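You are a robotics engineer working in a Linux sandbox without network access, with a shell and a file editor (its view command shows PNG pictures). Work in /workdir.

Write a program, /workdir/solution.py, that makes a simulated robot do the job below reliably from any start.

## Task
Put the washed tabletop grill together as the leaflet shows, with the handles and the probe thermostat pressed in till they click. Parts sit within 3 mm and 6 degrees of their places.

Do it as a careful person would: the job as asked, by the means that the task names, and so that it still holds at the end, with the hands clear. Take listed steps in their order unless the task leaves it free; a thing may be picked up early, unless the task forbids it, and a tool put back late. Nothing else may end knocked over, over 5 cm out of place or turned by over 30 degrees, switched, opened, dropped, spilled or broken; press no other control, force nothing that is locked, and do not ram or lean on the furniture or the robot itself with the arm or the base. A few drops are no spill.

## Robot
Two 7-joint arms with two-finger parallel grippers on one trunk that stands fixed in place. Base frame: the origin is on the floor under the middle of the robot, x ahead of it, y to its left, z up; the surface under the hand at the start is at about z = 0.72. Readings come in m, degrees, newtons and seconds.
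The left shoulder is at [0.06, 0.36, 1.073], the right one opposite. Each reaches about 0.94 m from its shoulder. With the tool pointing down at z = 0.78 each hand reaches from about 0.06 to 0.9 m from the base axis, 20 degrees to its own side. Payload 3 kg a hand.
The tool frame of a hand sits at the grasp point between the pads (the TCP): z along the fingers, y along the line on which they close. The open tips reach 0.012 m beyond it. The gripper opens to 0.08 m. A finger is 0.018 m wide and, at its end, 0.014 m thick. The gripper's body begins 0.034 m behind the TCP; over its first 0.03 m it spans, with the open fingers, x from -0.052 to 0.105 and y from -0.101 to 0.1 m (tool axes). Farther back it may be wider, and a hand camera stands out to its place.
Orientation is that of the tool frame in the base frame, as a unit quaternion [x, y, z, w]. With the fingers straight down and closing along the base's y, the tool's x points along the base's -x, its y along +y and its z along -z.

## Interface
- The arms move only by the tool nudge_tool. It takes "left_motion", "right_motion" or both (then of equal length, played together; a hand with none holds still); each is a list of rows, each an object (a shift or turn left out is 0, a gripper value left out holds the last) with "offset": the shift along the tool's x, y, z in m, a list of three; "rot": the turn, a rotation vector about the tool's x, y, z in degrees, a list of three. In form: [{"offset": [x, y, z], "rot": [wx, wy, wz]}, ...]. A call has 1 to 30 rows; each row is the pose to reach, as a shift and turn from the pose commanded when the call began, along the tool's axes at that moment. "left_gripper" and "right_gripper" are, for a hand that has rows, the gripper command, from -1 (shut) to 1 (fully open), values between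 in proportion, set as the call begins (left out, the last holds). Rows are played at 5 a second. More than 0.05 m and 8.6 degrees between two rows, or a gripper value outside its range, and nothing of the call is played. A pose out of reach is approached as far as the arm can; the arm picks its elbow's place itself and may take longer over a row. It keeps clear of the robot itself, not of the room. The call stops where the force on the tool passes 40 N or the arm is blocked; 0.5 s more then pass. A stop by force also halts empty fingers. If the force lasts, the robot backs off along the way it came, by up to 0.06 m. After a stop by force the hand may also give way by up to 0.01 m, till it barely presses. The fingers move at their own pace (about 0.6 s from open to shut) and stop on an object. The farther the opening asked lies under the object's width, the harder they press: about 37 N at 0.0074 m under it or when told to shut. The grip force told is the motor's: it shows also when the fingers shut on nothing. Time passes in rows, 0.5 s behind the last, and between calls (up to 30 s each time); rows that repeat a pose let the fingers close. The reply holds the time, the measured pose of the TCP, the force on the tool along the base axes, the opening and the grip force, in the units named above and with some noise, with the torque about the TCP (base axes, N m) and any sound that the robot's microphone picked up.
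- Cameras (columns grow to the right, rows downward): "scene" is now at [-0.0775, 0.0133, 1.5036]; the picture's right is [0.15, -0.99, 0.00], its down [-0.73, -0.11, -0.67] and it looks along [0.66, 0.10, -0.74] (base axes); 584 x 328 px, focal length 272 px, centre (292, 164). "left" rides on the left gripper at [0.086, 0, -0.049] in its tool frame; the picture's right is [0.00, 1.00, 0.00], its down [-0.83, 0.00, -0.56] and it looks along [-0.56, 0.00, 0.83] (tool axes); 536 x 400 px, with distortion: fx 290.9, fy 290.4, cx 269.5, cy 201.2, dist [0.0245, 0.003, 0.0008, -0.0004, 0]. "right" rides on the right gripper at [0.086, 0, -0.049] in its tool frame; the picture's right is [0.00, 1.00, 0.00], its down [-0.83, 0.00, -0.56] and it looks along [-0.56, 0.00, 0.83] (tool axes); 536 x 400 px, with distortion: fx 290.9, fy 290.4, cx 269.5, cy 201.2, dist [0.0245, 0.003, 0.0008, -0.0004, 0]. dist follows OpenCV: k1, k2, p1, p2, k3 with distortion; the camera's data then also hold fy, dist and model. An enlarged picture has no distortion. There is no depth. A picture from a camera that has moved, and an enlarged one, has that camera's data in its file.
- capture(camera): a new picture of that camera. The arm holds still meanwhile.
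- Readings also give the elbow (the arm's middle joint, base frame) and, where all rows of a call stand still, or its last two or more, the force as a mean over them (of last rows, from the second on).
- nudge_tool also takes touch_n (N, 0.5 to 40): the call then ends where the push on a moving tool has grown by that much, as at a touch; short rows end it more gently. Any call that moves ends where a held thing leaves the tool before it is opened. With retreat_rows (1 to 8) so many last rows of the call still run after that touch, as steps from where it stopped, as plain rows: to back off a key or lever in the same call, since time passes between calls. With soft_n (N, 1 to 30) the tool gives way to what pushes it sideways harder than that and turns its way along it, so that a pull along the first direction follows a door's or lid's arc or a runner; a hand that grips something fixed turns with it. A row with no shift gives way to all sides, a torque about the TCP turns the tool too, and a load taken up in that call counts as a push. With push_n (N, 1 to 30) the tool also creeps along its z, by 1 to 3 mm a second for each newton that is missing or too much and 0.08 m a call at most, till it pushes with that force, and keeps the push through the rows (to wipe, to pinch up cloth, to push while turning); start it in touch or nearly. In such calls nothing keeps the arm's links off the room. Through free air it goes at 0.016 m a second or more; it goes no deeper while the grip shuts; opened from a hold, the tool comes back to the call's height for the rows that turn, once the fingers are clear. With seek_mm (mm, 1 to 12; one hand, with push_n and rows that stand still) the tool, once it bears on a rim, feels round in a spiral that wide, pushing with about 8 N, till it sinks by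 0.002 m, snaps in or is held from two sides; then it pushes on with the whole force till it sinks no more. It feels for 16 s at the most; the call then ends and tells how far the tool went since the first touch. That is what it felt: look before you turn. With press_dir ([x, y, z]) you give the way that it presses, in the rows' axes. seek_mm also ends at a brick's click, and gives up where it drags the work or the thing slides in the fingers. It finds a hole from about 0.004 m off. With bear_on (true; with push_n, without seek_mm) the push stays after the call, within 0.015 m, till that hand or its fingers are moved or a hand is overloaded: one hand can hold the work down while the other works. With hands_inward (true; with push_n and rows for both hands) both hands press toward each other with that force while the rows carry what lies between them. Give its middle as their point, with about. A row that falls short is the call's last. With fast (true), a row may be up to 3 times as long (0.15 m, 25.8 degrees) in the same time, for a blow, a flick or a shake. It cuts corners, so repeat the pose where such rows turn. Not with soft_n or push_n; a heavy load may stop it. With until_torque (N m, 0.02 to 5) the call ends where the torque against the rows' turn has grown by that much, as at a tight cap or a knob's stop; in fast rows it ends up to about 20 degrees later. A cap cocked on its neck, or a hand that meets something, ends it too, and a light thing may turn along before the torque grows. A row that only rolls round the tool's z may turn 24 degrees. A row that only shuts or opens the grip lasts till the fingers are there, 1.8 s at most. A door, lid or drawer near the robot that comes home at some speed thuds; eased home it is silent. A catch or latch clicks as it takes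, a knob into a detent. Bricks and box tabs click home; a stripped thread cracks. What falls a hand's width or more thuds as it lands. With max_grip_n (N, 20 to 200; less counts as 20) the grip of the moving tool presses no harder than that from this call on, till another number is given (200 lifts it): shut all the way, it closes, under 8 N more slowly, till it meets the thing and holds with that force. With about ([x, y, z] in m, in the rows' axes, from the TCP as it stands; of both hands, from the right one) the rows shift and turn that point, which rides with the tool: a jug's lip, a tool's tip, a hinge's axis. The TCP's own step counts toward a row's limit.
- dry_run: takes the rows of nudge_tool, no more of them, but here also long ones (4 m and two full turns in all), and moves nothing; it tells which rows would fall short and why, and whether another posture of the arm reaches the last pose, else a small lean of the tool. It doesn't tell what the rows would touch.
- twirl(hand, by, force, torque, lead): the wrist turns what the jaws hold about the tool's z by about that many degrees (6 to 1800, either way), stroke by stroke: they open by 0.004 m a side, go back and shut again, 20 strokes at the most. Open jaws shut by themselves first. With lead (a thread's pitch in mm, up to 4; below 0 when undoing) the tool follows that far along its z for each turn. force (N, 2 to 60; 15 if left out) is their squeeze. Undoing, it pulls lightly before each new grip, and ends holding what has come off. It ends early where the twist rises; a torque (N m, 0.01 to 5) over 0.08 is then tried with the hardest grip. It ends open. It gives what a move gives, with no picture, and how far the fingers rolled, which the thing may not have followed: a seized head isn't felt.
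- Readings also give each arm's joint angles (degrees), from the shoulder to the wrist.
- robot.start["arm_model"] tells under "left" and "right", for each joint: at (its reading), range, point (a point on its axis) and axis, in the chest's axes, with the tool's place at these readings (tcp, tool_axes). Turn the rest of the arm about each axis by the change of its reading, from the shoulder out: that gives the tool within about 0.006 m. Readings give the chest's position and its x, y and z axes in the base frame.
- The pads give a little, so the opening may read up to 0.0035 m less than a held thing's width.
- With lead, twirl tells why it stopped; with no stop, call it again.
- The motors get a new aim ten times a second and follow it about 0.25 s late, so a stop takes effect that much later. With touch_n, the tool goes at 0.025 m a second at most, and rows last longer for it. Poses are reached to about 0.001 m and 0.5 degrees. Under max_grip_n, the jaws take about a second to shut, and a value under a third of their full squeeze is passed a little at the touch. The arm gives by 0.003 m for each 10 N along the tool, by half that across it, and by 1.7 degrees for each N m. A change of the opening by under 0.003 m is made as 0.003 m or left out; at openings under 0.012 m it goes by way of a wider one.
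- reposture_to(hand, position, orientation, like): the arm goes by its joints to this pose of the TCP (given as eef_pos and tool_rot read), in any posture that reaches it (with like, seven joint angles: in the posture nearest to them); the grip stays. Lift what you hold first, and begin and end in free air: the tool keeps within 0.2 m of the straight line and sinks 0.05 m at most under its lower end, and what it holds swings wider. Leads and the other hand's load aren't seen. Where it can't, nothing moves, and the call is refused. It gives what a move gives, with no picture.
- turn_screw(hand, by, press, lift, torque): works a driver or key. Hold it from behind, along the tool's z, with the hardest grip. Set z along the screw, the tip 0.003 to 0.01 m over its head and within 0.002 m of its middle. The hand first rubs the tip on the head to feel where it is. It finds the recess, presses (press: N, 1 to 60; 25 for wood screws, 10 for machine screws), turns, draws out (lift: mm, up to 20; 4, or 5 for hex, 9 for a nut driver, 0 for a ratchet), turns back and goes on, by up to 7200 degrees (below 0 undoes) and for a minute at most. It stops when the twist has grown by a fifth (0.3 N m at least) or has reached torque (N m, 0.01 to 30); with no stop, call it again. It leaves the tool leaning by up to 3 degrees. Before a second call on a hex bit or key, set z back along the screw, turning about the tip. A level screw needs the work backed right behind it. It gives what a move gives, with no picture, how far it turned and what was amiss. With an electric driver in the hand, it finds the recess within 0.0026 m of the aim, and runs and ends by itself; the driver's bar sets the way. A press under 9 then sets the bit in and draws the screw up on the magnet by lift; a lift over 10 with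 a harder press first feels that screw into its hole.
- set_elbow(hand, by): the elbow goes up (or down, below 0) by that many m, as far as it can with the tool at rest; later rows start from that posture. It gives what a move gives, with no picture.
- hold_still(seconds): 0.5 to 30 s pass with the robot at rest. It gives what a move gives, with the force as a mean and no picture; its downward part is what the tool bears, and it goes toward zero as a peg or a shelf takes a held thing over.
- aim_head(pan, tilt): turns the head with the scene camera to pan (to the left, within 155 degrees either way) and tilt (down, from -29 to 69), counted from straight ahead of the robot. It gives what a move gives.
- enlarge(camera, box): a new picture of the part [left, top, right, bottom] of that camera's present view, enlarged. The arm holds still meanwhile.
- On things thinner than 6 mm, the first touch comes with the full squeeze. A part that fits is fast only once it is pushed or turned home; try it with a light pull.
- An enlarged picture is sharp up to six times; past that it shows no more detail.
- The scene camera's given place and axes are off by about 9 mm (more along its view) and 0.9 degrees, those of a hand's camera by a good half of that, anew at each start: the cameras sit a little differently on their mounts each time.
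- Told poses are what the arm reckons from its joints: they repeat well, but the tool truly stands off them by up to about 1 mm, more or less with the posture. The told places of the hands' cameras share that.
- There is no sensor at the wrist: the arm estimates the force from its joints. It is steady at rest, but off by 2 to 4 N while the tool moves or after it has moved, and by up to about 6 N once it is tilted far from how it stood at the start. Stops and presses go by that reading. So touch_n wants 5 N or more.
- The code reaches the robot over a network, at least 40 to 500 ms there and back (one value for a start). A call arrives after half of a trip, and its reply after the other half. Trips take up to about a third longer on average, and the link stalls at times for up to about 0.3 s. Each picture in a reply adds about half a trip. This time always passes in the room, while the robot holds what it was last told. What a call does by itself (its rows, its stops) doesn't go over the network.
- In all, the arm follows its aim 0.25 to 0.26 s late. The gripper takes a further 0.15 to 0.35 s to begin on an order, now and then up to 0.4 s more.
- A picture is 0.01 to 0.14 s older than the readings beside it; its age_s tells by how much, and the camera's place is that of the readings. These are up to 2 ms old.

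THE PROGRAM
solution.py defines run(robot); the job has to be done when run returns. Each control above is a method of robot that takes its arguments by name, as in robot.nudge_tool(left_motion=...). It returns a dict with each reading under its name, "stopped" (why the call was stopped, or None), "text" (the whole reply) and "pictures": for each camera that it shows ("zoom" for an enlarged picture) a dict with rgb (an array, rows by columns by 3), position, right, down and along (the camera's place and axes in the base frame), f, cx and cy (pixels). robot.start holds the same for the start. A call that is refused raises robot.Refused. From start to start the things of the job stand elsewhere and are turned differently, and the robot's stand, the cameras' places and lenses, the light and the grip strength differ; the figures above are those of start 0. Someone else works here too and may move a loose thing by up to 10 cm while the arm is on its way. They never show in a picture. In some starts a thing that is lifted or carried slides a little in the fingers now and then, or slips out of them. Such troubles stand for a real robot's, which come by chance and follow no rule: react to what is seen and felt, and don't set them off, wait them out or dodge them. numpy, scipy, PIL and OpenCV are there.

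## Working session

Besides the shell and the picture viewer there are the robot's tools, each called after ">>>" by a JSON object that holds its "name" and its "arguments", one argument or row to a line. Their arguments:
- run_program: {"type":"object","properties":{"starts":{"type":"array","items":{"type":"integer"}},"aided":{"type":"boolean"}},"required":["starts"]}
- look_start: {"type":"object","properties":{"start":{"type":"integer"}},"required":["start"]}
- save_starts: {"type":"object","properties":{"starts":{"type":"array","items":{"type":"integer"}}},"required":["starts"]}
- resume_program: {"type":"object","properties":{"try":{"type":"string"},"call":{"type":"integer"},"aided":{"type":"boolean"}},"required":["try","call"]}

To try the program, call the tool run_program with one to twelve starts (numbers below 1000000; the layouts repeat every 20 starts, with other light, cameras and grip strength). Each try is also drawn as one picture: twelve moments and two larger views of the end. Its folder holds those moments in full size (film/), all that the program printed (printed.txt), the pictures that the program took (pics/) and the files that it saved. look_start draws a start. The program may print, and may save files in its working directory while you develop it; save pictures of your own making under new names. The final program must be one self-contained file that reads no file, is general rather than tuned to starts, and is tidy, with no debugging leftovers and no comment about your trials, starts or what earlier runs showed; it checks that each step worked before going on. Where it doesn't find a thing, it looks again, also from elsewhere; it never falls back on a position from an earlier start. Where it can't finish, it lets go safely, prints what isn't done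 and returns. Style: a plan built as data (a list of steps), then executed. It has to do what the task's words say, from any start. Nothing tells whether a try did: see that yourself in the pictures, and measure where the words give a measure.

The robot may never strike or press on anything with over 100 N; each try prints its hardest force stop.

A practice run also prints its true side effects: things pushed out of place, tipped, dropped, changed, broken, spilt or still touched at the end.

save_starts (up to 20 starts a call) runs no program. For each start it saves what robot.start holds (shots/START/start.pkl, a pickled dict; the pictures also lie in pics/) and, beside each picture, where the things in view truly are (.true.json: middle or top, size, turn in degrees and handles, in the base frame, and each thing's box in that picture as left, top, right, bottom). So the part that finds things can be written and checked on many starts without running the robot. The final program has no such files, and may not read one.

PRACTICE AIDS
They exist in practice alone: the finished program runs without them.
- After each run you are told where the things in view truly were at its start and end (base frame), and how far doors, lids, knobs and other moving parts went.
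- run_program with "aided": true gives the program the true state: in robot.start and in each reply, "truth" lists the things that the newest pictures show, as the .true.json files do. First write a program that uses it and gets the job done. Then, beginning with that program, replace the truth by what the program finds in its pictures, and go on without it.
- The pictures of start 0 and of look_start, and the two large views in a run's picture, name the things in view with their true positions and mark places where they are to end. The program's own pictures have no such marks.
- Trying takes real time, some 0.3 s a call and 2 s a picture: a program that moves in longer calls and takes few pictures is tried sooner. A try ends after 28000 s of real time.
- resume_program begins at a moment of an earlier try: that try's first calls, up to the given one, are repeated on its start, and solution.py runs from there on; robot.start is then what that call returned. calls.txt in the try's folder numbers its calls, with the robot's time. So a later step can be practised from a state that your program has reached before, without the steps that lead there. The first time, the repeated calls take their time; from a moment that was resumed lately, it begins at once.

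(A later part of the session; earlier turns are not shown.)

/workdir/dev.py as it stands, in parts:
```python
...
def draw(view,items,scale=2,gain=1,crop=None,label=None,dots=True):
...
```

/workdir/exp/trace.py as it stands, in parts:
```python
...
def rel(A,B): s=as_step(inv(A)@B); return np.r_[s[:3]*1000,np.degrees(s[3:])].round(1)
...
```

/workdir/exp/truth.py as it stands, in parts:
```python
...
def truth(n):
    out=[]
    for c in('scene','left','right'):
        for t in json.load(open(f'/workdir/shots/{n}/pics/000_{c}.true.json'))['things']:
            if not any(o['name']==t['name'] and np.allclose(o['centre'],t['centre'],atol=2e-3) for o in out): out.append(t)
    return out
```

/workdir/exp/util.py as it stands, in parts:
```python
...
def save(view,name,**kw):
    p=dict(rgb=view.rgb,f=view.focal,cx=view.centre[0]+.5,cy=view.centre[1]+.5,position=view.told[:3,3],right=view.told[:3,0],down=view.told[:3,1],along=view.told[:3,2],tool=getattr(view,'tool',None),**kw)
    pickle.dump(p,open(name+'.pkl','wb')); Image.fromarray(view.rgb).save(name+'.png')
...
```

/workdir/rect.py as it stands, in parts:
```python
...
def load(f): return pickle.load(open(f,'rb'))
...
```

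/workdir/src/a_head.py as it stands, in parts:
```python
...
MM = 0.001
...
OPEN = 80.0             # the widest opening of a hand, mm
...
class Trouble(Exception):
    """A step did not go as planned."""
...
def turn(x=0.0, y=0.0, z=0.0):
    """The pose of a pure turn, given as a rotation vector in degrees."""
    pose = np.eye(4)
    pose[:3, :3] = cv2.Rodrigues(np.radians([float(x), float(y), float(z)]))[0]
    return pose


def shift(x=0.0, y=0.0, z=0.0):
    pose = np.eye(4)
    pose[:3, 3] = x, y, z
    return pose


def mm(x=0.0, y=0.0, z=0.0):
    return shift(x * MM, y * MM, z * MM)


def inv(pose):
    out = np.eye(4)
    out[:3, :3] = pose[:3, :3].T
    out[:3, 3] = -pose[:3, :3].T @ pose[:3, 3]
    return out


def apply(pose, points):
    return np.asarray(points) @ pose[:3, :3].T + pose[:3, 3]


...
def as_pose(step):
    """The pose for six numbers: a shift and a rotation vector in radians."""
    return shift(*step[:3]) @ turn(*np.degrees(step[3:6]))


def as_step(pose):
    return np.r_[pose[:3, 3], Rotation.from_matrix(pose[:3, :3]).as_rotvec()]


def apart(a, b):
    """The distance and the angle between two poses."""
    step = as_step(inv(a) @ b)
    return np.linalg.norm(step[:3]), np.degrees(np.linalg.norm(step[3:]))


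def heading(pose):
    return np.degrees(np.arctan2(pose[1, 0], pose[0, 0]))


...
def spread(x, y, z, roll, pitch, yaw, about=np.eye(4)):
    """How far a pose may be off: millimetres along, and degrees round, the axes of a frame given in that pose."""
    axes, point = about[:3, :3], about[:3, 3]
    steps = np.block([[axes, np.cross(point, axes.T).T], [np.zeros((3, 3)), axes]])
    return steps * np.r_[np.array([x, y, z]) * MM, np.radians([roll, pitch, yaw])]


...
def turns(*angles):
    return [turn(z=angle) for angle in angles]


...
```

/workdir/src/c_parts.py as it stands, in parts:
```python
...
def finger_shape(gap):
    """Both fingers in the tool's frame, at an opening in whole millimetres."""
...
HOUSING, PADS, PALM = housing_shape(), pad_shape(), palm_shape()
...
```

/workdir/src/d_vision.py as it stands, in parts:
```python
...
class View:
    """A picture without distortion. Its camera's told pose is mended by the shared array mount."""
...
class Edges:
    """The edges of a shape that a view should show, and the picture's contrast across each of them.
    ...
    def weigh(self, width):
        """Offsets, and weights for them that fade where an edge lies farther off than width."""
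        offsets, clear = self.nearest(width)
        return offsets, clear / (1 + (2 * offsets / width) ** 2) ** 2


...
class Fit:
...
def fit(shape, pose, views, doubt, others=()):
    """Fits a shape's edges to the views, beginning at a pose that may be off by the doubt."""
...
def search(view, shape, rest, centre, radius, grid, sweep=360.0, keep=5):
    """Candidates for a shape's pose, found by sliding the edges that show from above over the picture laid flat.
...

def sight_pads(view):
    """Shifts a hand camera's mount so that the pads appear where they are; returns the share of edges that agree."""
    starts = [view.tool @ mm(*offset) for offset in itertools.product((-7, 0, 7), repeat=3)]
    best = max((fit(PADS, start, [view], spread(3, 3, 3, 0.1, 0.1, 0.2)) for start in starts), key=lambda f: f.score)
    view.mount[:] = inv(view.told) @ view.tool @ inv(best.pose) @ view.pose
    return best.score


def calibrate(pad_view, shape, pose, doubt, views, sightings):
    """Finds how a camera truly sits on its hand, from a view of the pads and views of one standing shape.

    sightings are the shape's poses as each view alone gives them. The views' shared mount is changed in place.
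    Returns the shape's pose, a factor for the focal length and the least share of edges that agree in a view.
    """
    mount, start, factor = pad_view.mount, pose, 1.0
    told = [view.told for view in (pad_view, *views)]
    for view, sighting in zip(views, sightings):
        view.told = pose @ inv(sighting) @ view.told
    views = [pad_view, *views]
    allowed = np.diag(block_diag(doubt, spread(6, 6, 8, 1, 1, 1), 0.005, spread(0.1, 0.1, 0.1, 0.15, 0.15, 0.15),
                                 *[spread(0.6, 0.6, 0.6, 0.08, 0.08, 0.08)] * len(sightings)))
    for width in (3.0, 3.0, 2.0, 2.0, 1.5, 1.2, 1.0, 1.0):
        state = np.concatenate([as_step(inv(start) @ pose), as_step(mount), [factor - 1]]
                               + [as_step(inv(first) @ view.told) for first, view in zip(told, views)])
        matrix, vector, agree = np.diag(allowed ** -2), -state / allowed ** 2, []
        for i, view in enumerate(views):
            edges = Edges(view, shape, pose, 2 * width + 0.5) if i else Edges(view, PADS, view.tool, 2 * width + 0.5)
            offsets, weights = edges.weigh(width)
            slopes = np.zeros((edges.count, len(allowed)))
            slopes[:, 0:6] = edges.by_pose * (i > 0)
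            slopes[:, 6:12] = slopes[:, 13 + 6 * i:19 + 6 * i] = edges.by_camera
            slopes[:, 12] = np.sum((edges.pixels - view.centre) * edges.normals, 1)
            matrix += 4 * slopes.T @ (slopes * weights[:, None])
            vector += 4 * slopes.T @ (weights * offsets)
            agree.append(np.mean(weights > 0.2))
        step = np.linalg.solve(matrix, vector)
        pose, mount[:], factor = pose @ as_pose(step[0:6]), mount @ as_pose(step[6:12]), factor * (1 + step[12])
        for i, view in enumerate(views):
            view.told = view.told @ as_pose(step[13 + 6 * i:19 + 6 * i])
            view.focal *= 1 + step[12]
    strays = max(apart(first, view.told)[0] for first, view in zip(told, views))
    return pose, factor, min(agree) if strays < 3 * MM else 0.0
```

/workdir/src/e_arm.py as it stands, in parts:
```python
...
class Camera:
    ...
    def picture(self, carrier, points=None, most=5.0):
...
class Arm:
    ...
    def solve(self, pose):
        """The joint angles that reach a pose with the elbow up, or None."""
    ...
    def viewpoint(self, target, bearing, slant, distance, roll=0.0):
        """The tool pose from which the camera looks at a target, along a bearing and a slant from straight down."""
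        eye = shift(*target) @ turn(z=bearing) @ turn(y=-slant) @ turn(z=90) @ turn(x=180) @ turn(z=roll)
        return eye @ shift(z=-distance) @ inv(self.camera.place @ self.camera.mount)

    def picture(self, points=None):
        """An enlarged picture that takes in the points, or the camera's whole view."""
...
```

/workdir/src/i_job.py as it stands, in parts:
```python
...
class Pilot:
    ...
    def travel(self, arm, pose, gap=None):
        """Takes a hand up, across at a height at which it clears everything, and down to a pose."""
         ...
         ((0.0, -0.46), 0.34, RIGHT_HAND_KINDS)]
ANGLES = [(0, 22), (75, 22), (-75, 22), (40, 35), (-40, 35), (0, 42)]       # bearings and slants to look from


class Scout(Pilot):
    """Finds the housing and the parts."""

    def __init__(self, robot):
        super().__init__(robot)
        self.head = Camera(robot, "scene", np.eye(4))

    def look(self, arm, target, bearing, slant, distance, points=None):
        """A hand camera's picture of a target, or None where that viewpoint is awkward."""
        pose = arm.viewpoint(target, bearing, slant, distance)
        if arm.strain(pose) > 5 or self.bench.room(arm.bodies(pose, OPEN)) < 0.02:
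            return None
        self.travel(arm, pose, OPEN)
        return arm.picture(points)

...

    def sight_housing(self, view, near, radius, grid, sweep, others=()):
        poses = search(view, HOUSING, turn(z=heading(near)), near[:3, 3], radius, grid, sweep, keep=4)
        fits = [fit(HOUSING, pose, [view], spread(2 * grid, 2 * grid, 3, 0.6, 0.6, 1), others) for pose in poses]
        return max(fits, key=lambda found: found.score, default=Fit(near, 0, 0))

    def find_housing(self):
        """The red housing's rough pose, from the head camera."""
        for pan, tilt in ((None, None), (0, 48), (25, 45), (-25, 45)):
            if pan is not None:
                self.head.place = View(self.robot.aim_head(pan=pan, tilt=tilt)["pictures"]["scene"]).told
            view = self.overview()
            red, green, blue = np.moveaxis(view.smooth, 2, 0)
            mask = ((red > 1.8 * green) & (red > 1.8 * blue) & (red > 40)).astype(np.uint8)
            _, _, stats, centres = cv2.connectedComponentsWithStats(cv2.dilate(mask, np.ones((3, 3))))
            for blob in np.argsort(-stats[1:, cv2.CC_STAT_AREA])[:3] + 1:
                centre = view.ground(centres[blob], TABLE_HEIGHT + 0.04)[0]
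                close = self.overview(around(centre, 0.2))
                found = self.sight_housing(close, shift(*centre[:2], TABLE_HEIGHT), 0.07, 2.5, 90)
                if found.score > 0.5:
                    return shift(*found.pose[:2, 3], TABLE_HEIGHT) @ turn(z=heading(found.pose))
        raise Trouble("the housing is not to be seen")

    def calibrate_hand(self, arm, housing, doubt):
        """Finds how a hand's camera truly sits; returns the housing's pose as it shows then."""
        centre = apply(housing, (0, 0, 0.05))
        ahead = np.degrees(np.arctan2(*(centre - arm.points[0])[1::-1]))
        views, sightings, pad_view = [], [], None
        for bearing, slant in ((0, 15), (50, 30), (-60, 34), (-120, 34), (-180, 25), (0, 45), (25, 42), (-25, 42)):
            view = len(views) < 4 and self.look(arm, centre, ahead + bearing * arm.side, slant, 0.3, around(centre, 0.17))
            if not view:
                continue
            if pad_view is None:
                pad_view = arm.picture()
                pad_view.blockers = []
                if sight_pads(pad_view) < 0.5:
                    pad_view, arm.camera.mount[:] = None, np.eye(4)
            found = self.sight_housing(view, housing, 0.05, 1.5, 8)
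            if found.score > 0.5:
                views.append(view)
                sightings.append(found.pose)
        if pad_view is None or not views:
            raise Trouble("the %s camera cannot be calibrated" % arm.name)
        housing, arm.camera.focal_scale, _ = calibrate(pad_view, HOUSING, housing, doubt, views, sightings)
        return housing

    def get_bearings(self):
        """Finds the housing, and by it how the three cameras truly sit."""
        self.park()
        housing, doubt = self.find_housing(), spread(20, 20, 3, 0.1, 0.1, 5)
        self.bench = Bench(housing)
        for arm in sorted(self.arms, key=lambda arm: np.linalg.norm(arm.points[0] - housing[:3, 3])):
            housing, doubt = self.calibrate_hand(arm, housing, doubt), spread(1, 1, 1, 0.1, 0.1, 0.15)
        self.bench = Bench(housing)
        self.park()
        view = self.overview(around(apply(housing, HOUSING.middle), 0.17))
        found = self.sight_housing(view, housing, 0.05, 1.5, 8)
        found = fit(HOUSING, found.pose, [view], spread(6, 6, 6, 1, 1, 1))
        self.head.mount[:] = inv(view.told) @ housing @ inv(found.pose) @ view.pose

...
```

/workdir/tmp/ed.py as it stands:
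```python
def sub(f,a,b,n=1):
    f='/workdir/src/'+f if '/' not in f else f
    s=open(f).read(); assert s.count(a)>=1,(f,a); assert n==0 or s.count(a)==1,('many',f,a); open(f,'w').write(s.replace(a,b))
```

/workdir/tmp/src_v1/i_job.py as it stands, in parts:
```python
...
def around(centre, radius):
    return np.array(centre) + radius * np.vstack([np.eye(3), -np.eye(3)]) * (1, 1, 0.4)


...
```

View /workdir/tmp/a.png

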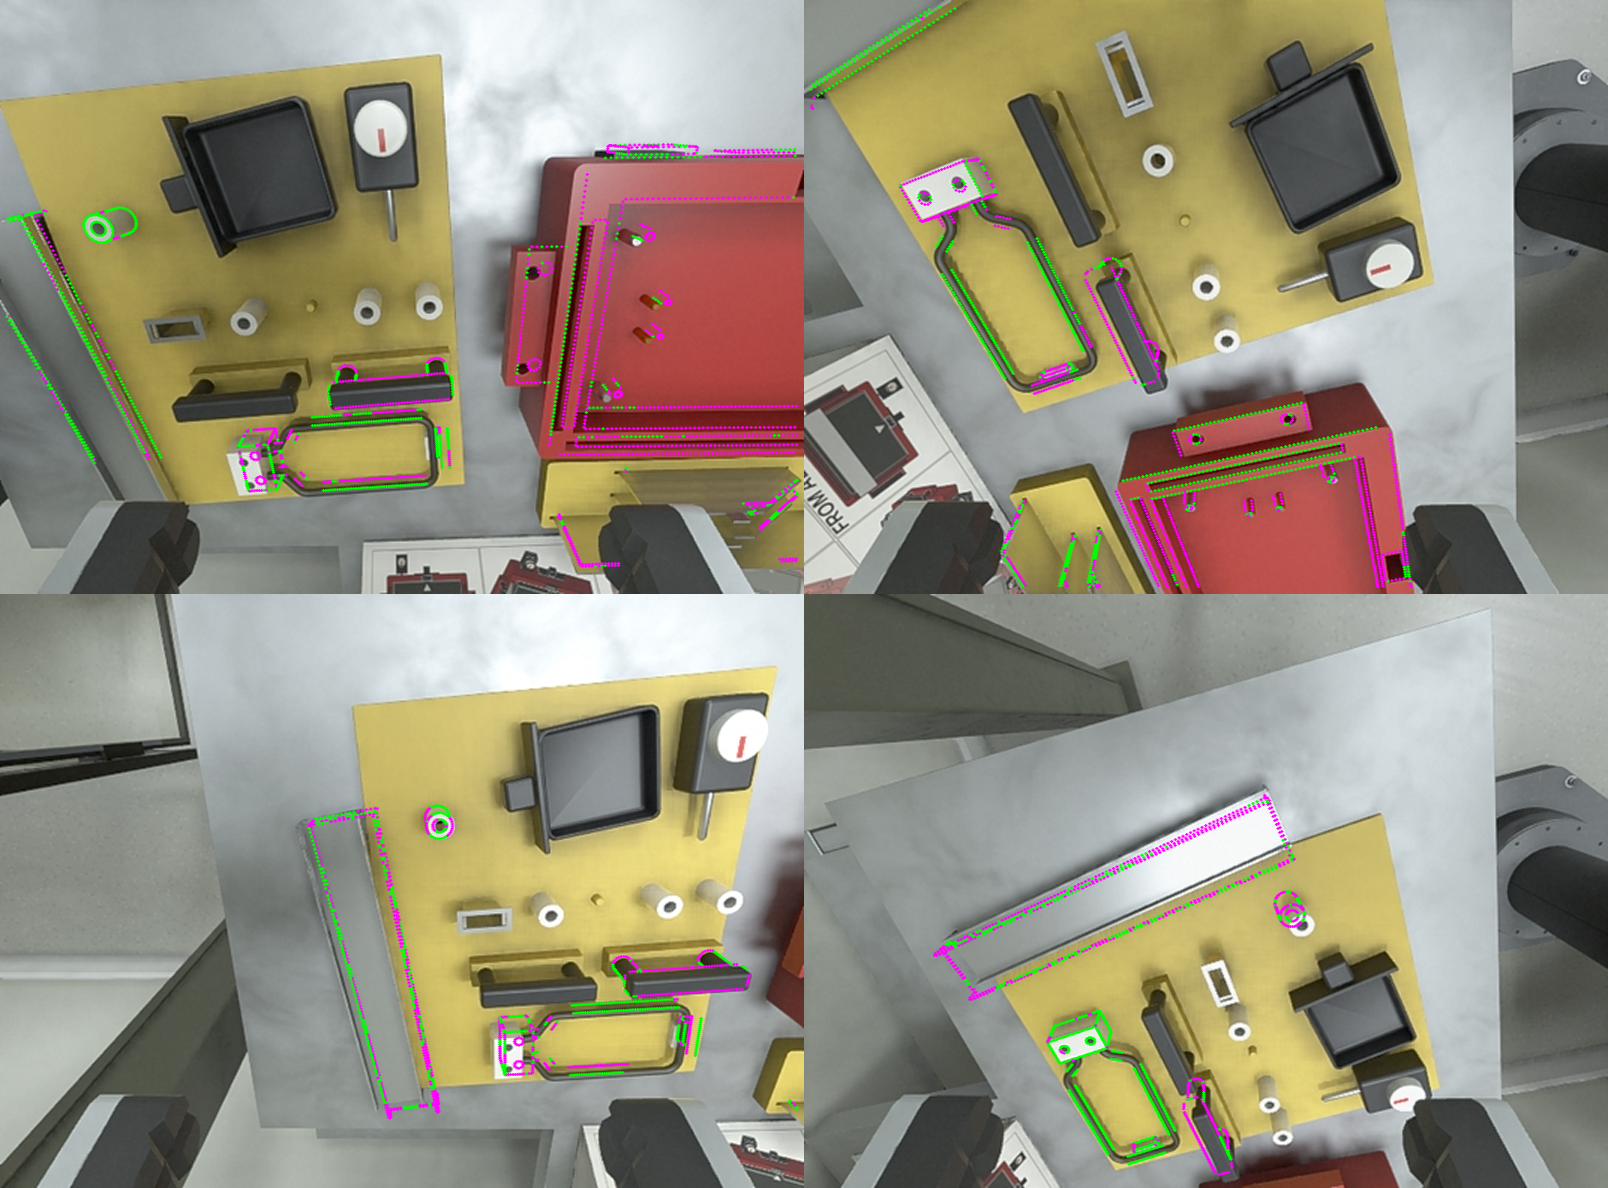

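```bash
cd /workdir && ls runs/012_start19/pics | head -40 | tr '\n' ' '; head -40 runs/012_start19/calls.txt | cut -c1-110 | grep -i "enlarge"; cat exp/cal2.py; cat runs/012_start19/pics/$(ls runs/012_start19/pics | grep json | sed -n 6p); for n in 2 4 5 7 8 9 11 13 15 16 17 19; do ./py -c "
from dev import *
st=pickle.load(open('runs/012_start$n/state00.pkl','rb')); print($n,(st['table'][:3,3]*1000).round(1),*[np.r_[as_step(c[1])*[1e3,1e3,1e3,57,57,57],c[2]*100].round(1) for c in st['cams'][:2]])"; done
```

```text
000_left.json 000_left.png 000_right.json 000_right.png 000_scene.json 000_scene.png 003_zoom.json 003_zoom.png 004_zoom.json 004_zoom.png 007_zoom.json 007_zoom.png 008_zoom.json 008_zoom.png 010_zoom.json 010_zoom.png 013_zoom.json 013_zoom.png 015_zoom.json 015_zoom.png 019_zoom.json 019_zoom.png 020_zoom.json 020_zoom.png 024_zoom.json 024_zoom.png 026_zoom.json 026_zoom.png 029_zoom.json 029_zoom.png 033_zoom.json 033_zoom.png 037_zoom.json 037_zoom.png 039_zoom.json 039_zoom.png 042_zoom.json 042_zoom.png 045_zoom.json 045_zoom.png 3 4.3 s enlarge
4 4.5 s enlarge
6 8.4 s enlarge
7 8.5 s enlarge
9 12.2 s enlarge
11 16.9 s enlarge
13 20.2 s enlarge
16 29.9 s enlarge
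17 30.1 s enlarge
20 36.8 s enlarge
22 40.2 s enlarge
24 43.6 s enlarge
27 51.1 s enlarge
30 56.8 s enlarge
32 59.6 s enlarge
34 62.9 s enlarge
36 73.8 s enlarge
38 77.2 s enlarge
from exp.cal import *
from exp.truth import truth
def VV(run,name,M):
    p=load(f'runs/{run}/{name}.pkl'); v=View(p,M); v.tool=p['tool']; v.name=name; v.blockers=[(finger_shape(80),v.tool)]; return v
if __name__=='__main__':
  for n in range(20,30):
    run=f'009_start{n}'; T=[t for t in truth(n%20) if t['name']=='grill housing'][0]['centre']; H=shift(T[0]+.01,T[1]-.01,.72); doubt=spread(20,20,3,.1,.1,5)
    for h in 'lr':
        t=time.time(); M=np.eye(4); pv=VV(run,'a3_l' if h=='l' else 'a1_r',M); pv.blockers=[]; sp=sight_pads(pv); M0=M.copy()
        views=[VV(run,f.split('/')[-1][:-4],M) for f in sorted(glob.glob(f'runs/{run}/hous_{h}_*.pkl'))][:4]; S=[];sc=[]
        for v in views:
            fs=[fit(HOUSING,p,[v],spread(3,3,3,.6,.6,.6)) for p in search(v,HOUSING,H,(60,63),.04,np.arange(-3,3.1,1),keep=3,grid=1.5)]
            f=max(fs,key=lambda f:f.score); S.append(f.pose); sc.append(f.score)
        told=[v.told for v in views]
        H,k,ok=calibrate(pv,HOUSING,H,doubt,views,S); doubt=spread(1,1,1,.1,.1,.15)
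        print(n,h,'%.2f'%sp,np.array(sc),'H',(H[:3,3]-[T[0],T[1],.72])*1000,np.degrees(as_step(H)[3:]),'%.4f %.2f'%(k,ok),'str %.1f'%max(np.linalg.norm(v.told[:3,3]-t[:3,3])*1000 for v,t in zip(views,told)),'%.0fs'%(time.time()-t))
        pickle.dump((M,k),open(f'runs/{run}/cal_{h}.p','wb'))
        if h=='l': pickle.dump(H,open(f'runs/{run}/H.p','wb'))
{"position": [0.5899, 0.0882, 1.0587], "right": [0.4541, 0.891, 0.002], "down": [0.861, -0.4393, 0.2563], "along": [0.2293, -0.1147, -0.9666], "f": 386.8, "cx": 256.8, "cy": 222.4, "age_s": 0.036}2 [665.3 264.8 720. ] [-1.   3.8 -8.6 -0.2  0.4  0.1 99.6] [-1.3 -1.9  3.4 -0.1 -0.1 -0.6 99.6]
4 [564.6 115.6 719.5] [-3.1  7.7 10.1  0.4  0.  -0.2 99.7] [ 2.6 -2.5  1.9 -0.  -0.   0.  99.6]
5 [515.3  64.5 719.8] [ 1.7 -5.2 -6.7  0.4  0.2  0.2 99.6] [ 1.2 -1.7  4.   0.2 -0.2  0.  99.6]
7 [565.  165.1 720. ] [ 3.  -0.3 15.   0.4  0.1  0.1 99.7] [-6.2  1.  -1.   0.2 -0.  -0.1 99.7]
8 [564.4 266.2 720.5] [-3.  -0.4 -3.5 -0.2  0.4 -0.  99.6] [-2.8 -0.9  2.4 -0.4 -0.4  0.2 99.8]
9 [564.9 215.  719.8] [ 5.2  1.8 -5.6  0.5  0.2  0.6 99.7] [ 0.3  1.  10.6 -0.2 -0.1  0.2 99.7]
11 [664.9 114.7 719.9] [ 3.4  3.4  4.2  0.4  0.2  0.1 99.6] [ 1.5  3.5  0.4  0.4 -0.6 -0.3 99.7]
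13 [514.5 213.9 720. ] [-1.8  2.4  0.2 -0.2 -0.2  0.3 99.6] [-5.5 -3.8  4.3  0.2  0.2 -0.1 99.6]
15 [665.  265.2 719.5] [ 3.2 -3.5 10.1 -0.1  0.3  0.  99.6] [ 1.8 -6.   3.9  0.2 -0.3  0.1 99.7]
16 [665.4 166.  720.1] [ 1.1  6.7 -1.5  0.1  0.  -0.2 99.7] [-1.2  0.1  7.7  0.5 -0.3  0.1 99.5]
17 [516.  214.6 720.4] [ 2.  -1.6  6.1 -0.1  0.1  0.  99.6] [-0.5 -2.8  0.2  0.4 -0.1 -0.2 99.6]
19 [669.9  70.5 719.7] [ 0.4 -0.1  4.5  0.5 -0.4 -0.6 99.7] [  0.3  -1.1  17.5  -0.4  -0.4  -0.1 100.1]
```

```bash
cd /workdir && cat > exp/cal3.py <<'E'
from exp.refit import *
from exp.truth import truth
import json
def pic(f):
    d=json.load(open(f)); d['rgb']=np.array(Image.open(f[:-4]+'png').convert('RGB')); return d
def calpics(run):
    """[(place, [zoom pictures])] per arm in order of use"""
    st=pickle.load(open(run+'/state00.pkl','rb')); fs=sorted(glob.glob(run+'/pics/*zoom.json')); ps=[pic(f) for f in fs[:16]]; ps=[p for p in ps if p['rgb'].shape[1]==536]
    pads=[i for i,p in enumerate(ps) if p['f']<300][:2]
    return st,[(ps[i],[ps[i-1]]+ps[i+1:i+4]) for i in pads]
if __name__=='__main__':
    run=sys.argv[1]; n=int(run.split('start')[1])%20; st,groups=calpics(run); T=[t for t in truth(n) if t['name']=='grill housing'][0]['centre']; H=shift(T[0],T[1],.72); ims=[]
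    for (pad,hs),c in zip(groups,(st['cams'][1],st['cams'][0]) if len(sys.argv)>2 else st['cams']):
        M=np.eye(4); pv=View(pad,M); pv.tool=pv.told@inv(c[0]); sp=sight_pads(pv); print('pads',sp,rel(np.eye(4),M)); ims.append(draw(pv,[(PADS,pv.tool)],1))
        for p in hs:
            v=View(p,M); v.blockers=[(finger_shape(80),v.told@inv(c[0]))]; f=Scout.sight_housing(None,v,H,.05,1.5,8); print('  ',v.focal,'%.2f'%f.score,rel(H,f.pose)); ims.append(draw(v,[(HOUSING,f.pose)],1))
    a=[np.array(i) for i in ims]; Image.fromarray(np.vstack([np.hstack(a[:5]),np.hstack(a[5:10])])).resize((2000,590),Image.LANCZOS).save('tmp/a.png')
E
./py exp/cal3.py runs/012_start19 r
```

```text
pads 0.91165890830335 [ 0.4 -0.6  4.3 -0.   0.  -0.2]
   386.8 0.93 [ 3.4  1.2 -0.9  0.1 -0.5 -0.2]
   395.0 0.93 [ 2.2  3.6 -0.5  0.5 -0.2 -0.1]
   369.0 0.94 [ 3.1 -1.6 -0.4 -0.4 -0.4 -0. ]
   451.3 0.95 [ 0.1 -2.6 -0.8 -0.6 -0.  -0.1]
pads 0.6404753321528461 [  7.9 -10.8   3.1   0.   -0.    0. ]
   378.4 0.95 [-6.6 10.2  7.8  0.3 -0.2  0. ]
   370.2 0.96 [ -7.5 -13.2   6.6  -0.2   0.3   0.1]
   413.0 0.59 [ 28.1 -14.4   6.5  -0.3   0.2   0.1]
   437.6 0.73 [12.6 -6.   6.5 -0.   0.6 -0.2]
```

View /workdir/tmp/a.png

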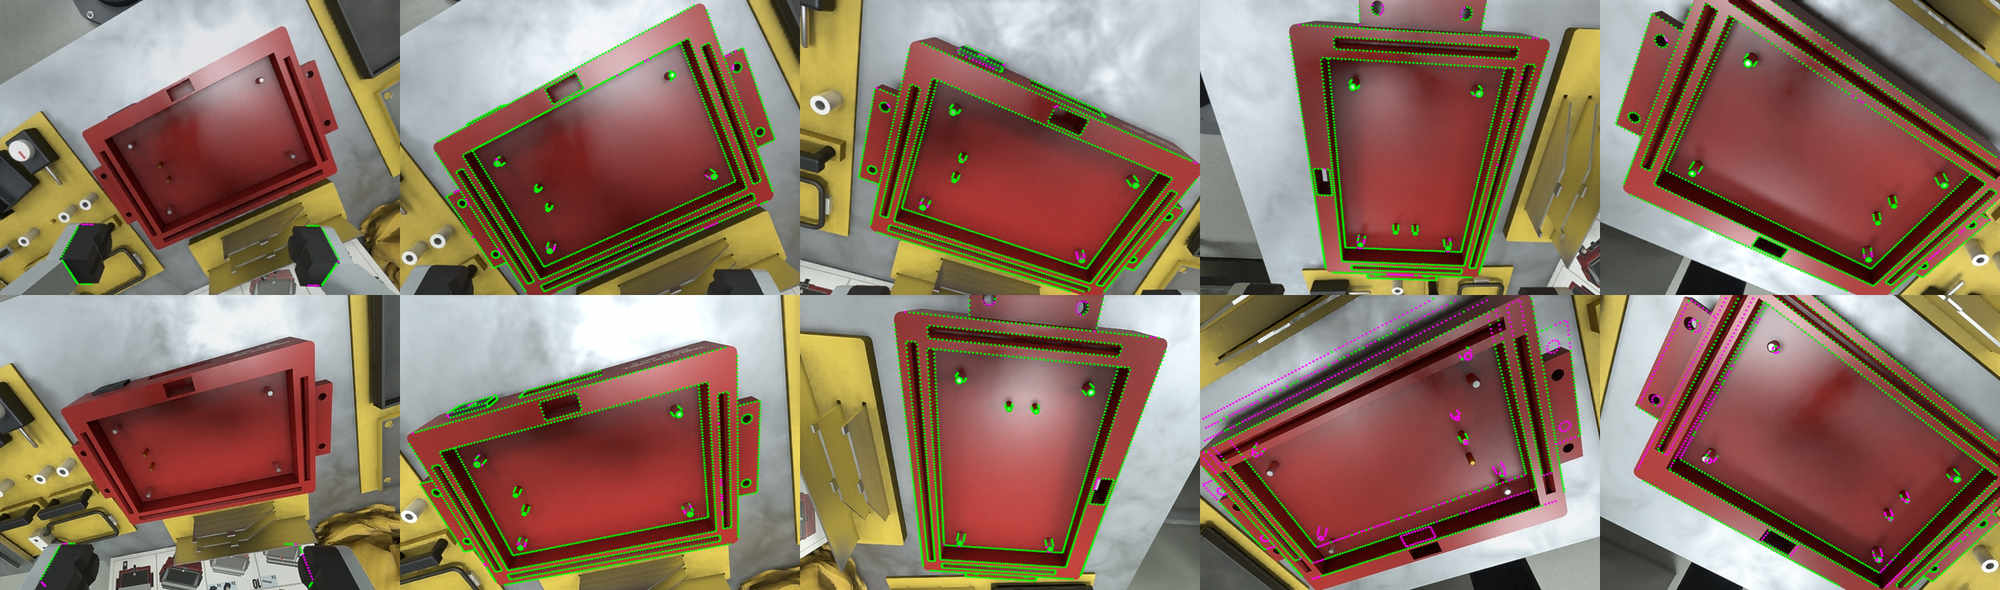

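```bash
cd /workdir && python3 - <<'E'
exec(open('tmp/ed.py').read())
s=open('src/d_vision.py').read(); i=s.index('def sight_pads')
s=s[:i]+'''def calibrate(pad_view, shape, pose, doubt, views, sightings):
    """Finds how a camera truly sits on its hand, from views of one standing shape and a view of the pads.

    sightings are the shape's poses as each view alone gives them. The views' shared mount is changed in place.
    Returns the shape's pose, a factor for the focal length, and how far the views stray from their told poses.
    """
    mount, start, factor, pads_show = pad_view.mount, pose, 1.0, False
    told = [view.told for view in (pad_view, *views)]
    for view, sighting in zip(views, sightings):
        view.told = pose @ inv(sighting) @ view.told
    views = [pad_view, *views]
    allowed = np.diag(block_diag(doubt, spread(6, 6, 9, 1, 1, 1), 0.005, spread(0.1, 0.1, 0.1, 0.15, 0.15, 0.15),
                                 *[spread(0.6, 0.6, 0.6, 0.08, 0.08, 0.08)] * len(sightings)))
    for stage, width in enumerate((3.0, 3.0, 2.0, 2.0, 2.0, 1.5, 1.2, 1.0, 1.0)):
        if stage == 3:
            pads = fit(PADS, pad_view.tool, [pad_view], spread(1.5, 1.5, 2, 0.1, 0.1, 0.2))
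            pads_show = pads.score > 0.65 and apart(pads.pose, pad_view.tool)[0] < 6 * MM
            pad_view.told = pad_view.tool @ inv(pads.pose) @ pad_view.told
        state = np.concatenate([as_step(inv(start) @ pose), as_step(mount), [factor - 1]]
                               + [as_step(inv(first) @ view.told) for first, view in zip(told, views)])
        matrix, vector = np.diag(allowed ** -2), -state / allowed ** 2
        for i, view in list(enumerate(views))[not pads_show:]:
            edges = Edges(view, shape, pose, 2 * width + 0.5) if i else Edges(view, PADS, view.tool, 2 * width + 0.5)
            offsets, weights = edges.weigh(width)
            slopes = np.zeros((edges.count, len(allowed)))
            slopes[:, 0:6] = edges.by_pose * (i > 0)
            slopes[:, 6:12] = slopes[:, 13 + 6 * i:19 + 6 * i] = edges.by_camera
            slopes[:, 12] = np.sum((edges.pixels - view.centre) * edges.normals, 1)
            matrix += 4 * slopes.T @ (slopes * weights[:, None])
            vector += 4 * slopes.T @ (weights * offsets)
        step = np.linalg.solve(matrix, vector)
        pose, mount[:], factor = pose @ as_pose(step[0:6]), mount @ as_pose(step[6:12]), factor * (1 + step[12])
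        for i, view in enumerate(views):
            view.told = view.told @ as_pose(step[13 + 6 * i:19 + 6 * i])
            view.focal *= 1 + step[12]
    return pose, factor, max(apart(first, view.told)[0] for first, view in zip(told, views))


'''
open('src/d_vision.py','w').write(s)
s=open('src/i_job.py').read(); i=s.index('    def calibrate_hand'); j=s.index('    def get_bearings')
s=s[:i]+'''    def calibrate_hand(self, arm, housing, doubt):
        """Finds how a hand's camera truly sits; returns the housing's pose as it shows then."""
        centre = apply(housing, (0, 0, 0.05))
        ahead = np.degrees(np.arctan2(*(centre - arm.points[0])[1::-1]))
        for aside in (0, 20, -20):
            views, sightings, arm.camera.mount[:] = [], [], np.eye(4)
            for bearing, slant in CALIBRATION_ANGLES:
                bearing = ahead + aside + bearing * arm.side
                view = len(views) < 4 and self.look(arm, centre, bearing, slant, 0.3, around(centre, 0.17))
                for level in (0, 12, -12) if view else ():
                    found = sight_housing(view, mm(z=level) @ housing, 0.05, 1.5, 8)
                    if found.score > 0.82:
                        views.append(view)
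                        sightings.append(found.pose)
                        break
            if len(views) > 1:
                self.travel(arm, arm.viewpoint(centre, ahead, 15, 0.3) if False else arm.pose, OPEN)
                pad_view = arm.picture()
                pad_view.blockers = []
                pose, factor, strays = calibrate(pad_view, HOUSING, housing, doubt, views, sightings)
                if strays < 3 * MM:
                    arm.camera.focal_scale = factor
                    return pose
        raise Trouble("the %s camera cannot be calibrated" % arm.name)

'''.replace('''                self.travel(arm, arm.viewpoint(centre, ahead, 15, 0.3) if False else arm.pose, OPEN)
''','')+s[j:]
i=s.index('    def sight_housing'); j=s.index('    def find_housing')
s=s[:i]+s[j:]
s=s.replace('self.sight_housing','sight_housing').replace('''class Scout(Pilot):''','''CALIBRATION_ANGLES = [(0, 15), (50, 30), (-60, 34), (-120, 34), (-180, 25), (0, 45), (25, 42), (-25, 42)]


def sight_housing(view, near, radius, grid, sweep, others=()):
    """The best fit of the housing within a radius of a pose and a sweep of turns."""
    poses = search(view, HOUSING, turn(z=heading(near)), near[:3, 3], radius, grid, sweep, keep=4)
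    fits = [fit(HOUSING, pose, [view], spread(2 * grid, 2 * grid, 4, 0.6, 0.6, 1), others) for pose in poses]
    return max(fits, key=lambda found: found.score, default=Fit(near, 0, 0))


class Scout(Pilot):''').replace('to look from\n\n\nCALIB','to look from\nCALIB')
open('src/i_job.py','w').write(s)
E
cat > exp/cal4.py <<'E'
from exp.cal3 import *
import dev
def one(run):
    n=int(run.split('start')[1])%20; st,groups=calpics(run); T=[t for t in truth(n) if t['name']=='grill housing'][0]['centre']; H=shift(T[0]+.012,T[1]-.015,.72)@turn(z=1); doubt=spread(20,20,3,.1,.1,5); out=run[5:]
    order=(0,1) if np.hypot(T[0]-.06,T[1]-.36)<np.hypot(T[0]-.06,T[1]+.36) else (1,0)
    for (pad,hs),k in zip(groups,order):
        c=st['cams'][k]; M=np.eye(4); pv=View(pad,M); pv.tool=pv.told@inv(c[0]); vs=[];S=[];sc=[]
        for p in hs:
            v=View(p,M); v.blockers=[(finger_shape(80),v.told@inv(c[0]))]
            for lv in(0,12,-12):
                f=sight_housing(v,mm(z=lv)@H,.05,1.5,8); sc.append('%.0f'%(f.score*100))
                if f.score>.82: vs.append(v); S.append(f.pose); break
        _f=dev.fit; got=[]
        def spy(*a): r=_f(*a); got.append('pads %.2f/%d %s'%(r.score,r.count,rel(a[1],r.pose)[:3])); return r
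        dev.fit=spy; H,kf,strays=calibrate(pv,HOUSING,H,doubt,vs,S); dev.fit=_f; doubt=spread(1,1,1,.1,.1,.15)
        out+='\n  %s %s H %s M %s %s str %.1f'%('lr'[k],','.join(sc),((H[:3,3]-[T[0],T[1],.72])*1000).round(1),rel(np.eye(4),M),got[0],strays*1000)
    return out
if __name__=='__main__':
    from multiprocessing import Pool
    for r in Pool(2).imap(one,sorted(glob.glob(sys.argv[1]))): print(r)
E
sed -i 's/Scout.sight_housing(None,/sight_housing(/' exp/cal3.py; OMP_NUM_THREADS=1 ./py exp/cal4.py "runs/012_*"; ./py exp/cal3.py 2>/dev/null; python3 -c "print()"
```

```text
012_start11
  l 96,96,95,94 H [-0.3 -0.1  0.2] M [3.4 3.4 4.2 0.4 0.2 0.1] pads 1.00/82 [ 0.2  0.9 -1. ] str 0.6
  r 90,93,93,91 H [-0.1 -0.3 -0.1] M [ 1.5  3.5  0.4  0.4 -0.6 -0.3] pads 0.93/82 [-0.5 -0.4 -0.5] str 0.6
012_start13
  l 95,96,93,97 H [-0.2 -0.8 -0.4] M [-1.8  2.4  0.2 -0.2 -0.2  0.3] pads 1.00/82 [ 1.  -1.1 -1.4] str 0.9
  r 94,95,96,96 H [-0.5 -1.1  0. ] M [-5.5 -3.8  4.3  0.2  0.2 -0.1] pads 0.94/69 [0.5 0.9 0.4] str 0.6
012_start15
  l 93,91,91,55,94 H [-0.4 -0.5 -0.2] M [ 3.2 -3.5 10.1 -0.2  0.3  0. ] pads 0.83/53 [ 1.   0.1 -1.5] str 0.6
  r 91,89,91,94 H [-1.3  0.7  0.1] M [ 0.4 -6.   3.8  0.2  0.4 -0.3] pads 0.93/59 [ 0.5  0.7 -1.2] str 2.8
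012_start16
  l 93,93,92,94 H [ 0.7 -1.1  0.4] M [ 1.1  6.7 -1.5  0.1  0.  -0.2] pads 0.98/82 [ 0.  -0.6 -0.5] str 0.5
  r 89,91,89,85 H [0.3 1.  0.1] M [-1.2  0.1  7.7  0.6 -0.3  0.1] pads 0.95/82 [ 1.2 -0.4 -0.3] str 1.1
012_start17
  l 96,96,96,97 H [ 0.6  0.5 -0.5] M [ 2.  -1.6  6.1 -0.1  0.1  0. ] pads 0.95/82 [-0.6 -0.2 -0.8] str 0.6
  r 93,95,95,95 H [ 1.  -0.4  0.4] M [-0.5 -2.8  0.2  0.4 -0.1 -0.2] pads 0.98/82 [ 0.3 -1.   0.7] str 0.8
012_start19
  l 93,94,94,95 H [ 0.6  0.5 -1.1] M [ 0.4 -0.1  4.5  0.5 -0.4 -0.6] pads 0.99/82 [ 0.3  0.7 -1.7] str 0.5
  r 62,95,96,45,97,43,96 H [ 0.7 -1.2  0.5] M [ 1.6 -5.6 15.1 -0.  -0.5 -0.2] pads 0.98/35 [-0.2 -0.5  1.5] str 0.5
012_start2
  l 93,93,93,95 H [ 0.5 -0.4  0. ] M [-1.   3.8 -8.6 -0.2  0.4  0.1] pads 1.00/82 [-0.2 -0.7  0.3] str 0.4
  r 94,92,92,89 H [-0.1 -0.3 -0.8] M [-1.  -2.   3.5 -0.2 -0.2 -0.6] pads 0.99/82 [ 1.6 -0.2 -1.5] str 2.4
012_start4
  l 95,94,95,96 H [ 0.6 -0.2 -0.3] M [-3.1  7.7 10.1  0.4  0.  -0.2] pads 0.98/82 [-0.2 -0.2 -1.4] str 0.5
  r 94,92,92,94 H [-0.4  0.6 -0.5] M [ 2.6 -2.5  1.9 -0.  -0.   0. ] pads 0.99/82 [ 1.2 -0.6 -0.5] str 1.1
012_start5
  l 94,94,94,93 H [-0.1 -1.  -0. ] M [ 1.7 -5.2 -6.7  0.4  0.2  0.2] pads 0.97/82 [ 1.2 -0.5 -1.4] str 1.0
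  r 95,93,93,95 H [ 0.3 -0.5 -0.2] M [ 1.2 -1.7  4.   0.2 -0.2  0. ] pads 0.98/82 [ 0.7  0.3 -0.4] str 0.8
012_start7
  l 94,93,94,46,94 H [-1.8  0.1 -1.1] M [ 2.  -0.7 17.3  0.4  0.3 -0.1] pads 0.77/41 [ 1.2  0.3 -2. ] str 0.7
  r 90,86,90,86 H [-0.1  0.1 -0.4] M [-6.5  0.9 -1.   0.2  0.  -0.2] pads 0.98/82 [0.4 0.9 0.8] str 0.8
012_start8
  l 95,97,94,96 H [ 0.2 -0.3  0.7] M [-3.1 -0.4 -3.5 -0.2  0.4 -0. ] pads 1.00/82 [ 0.6 -0.6 -0.5] str 0.5
  r 94,94,95,91 H [-0.6  1.2  0.5] M [-2.8 -0.9  2.4 -0.4 -0.4  0.2] pads 0.99/82 [ 1.1 -0.3 -0.5] str 0.9
012_start9
  l 94,92,94,94 H [ 0.8 -0.   0.3] M [ 5.2  1.8 -5.6  0.5  0.2  0.6] pads 0.99/82 [ 0.1 -0.6 -0.4] str 0.3
  r 90,94,93,93 H [-0.1 -0.  -0.2] M [ 0.3  1.  10.6 -0.2 -0.1  0.2] pads 0.97/82 [ 0.8 -0.3 -0.5] str 0.7
```

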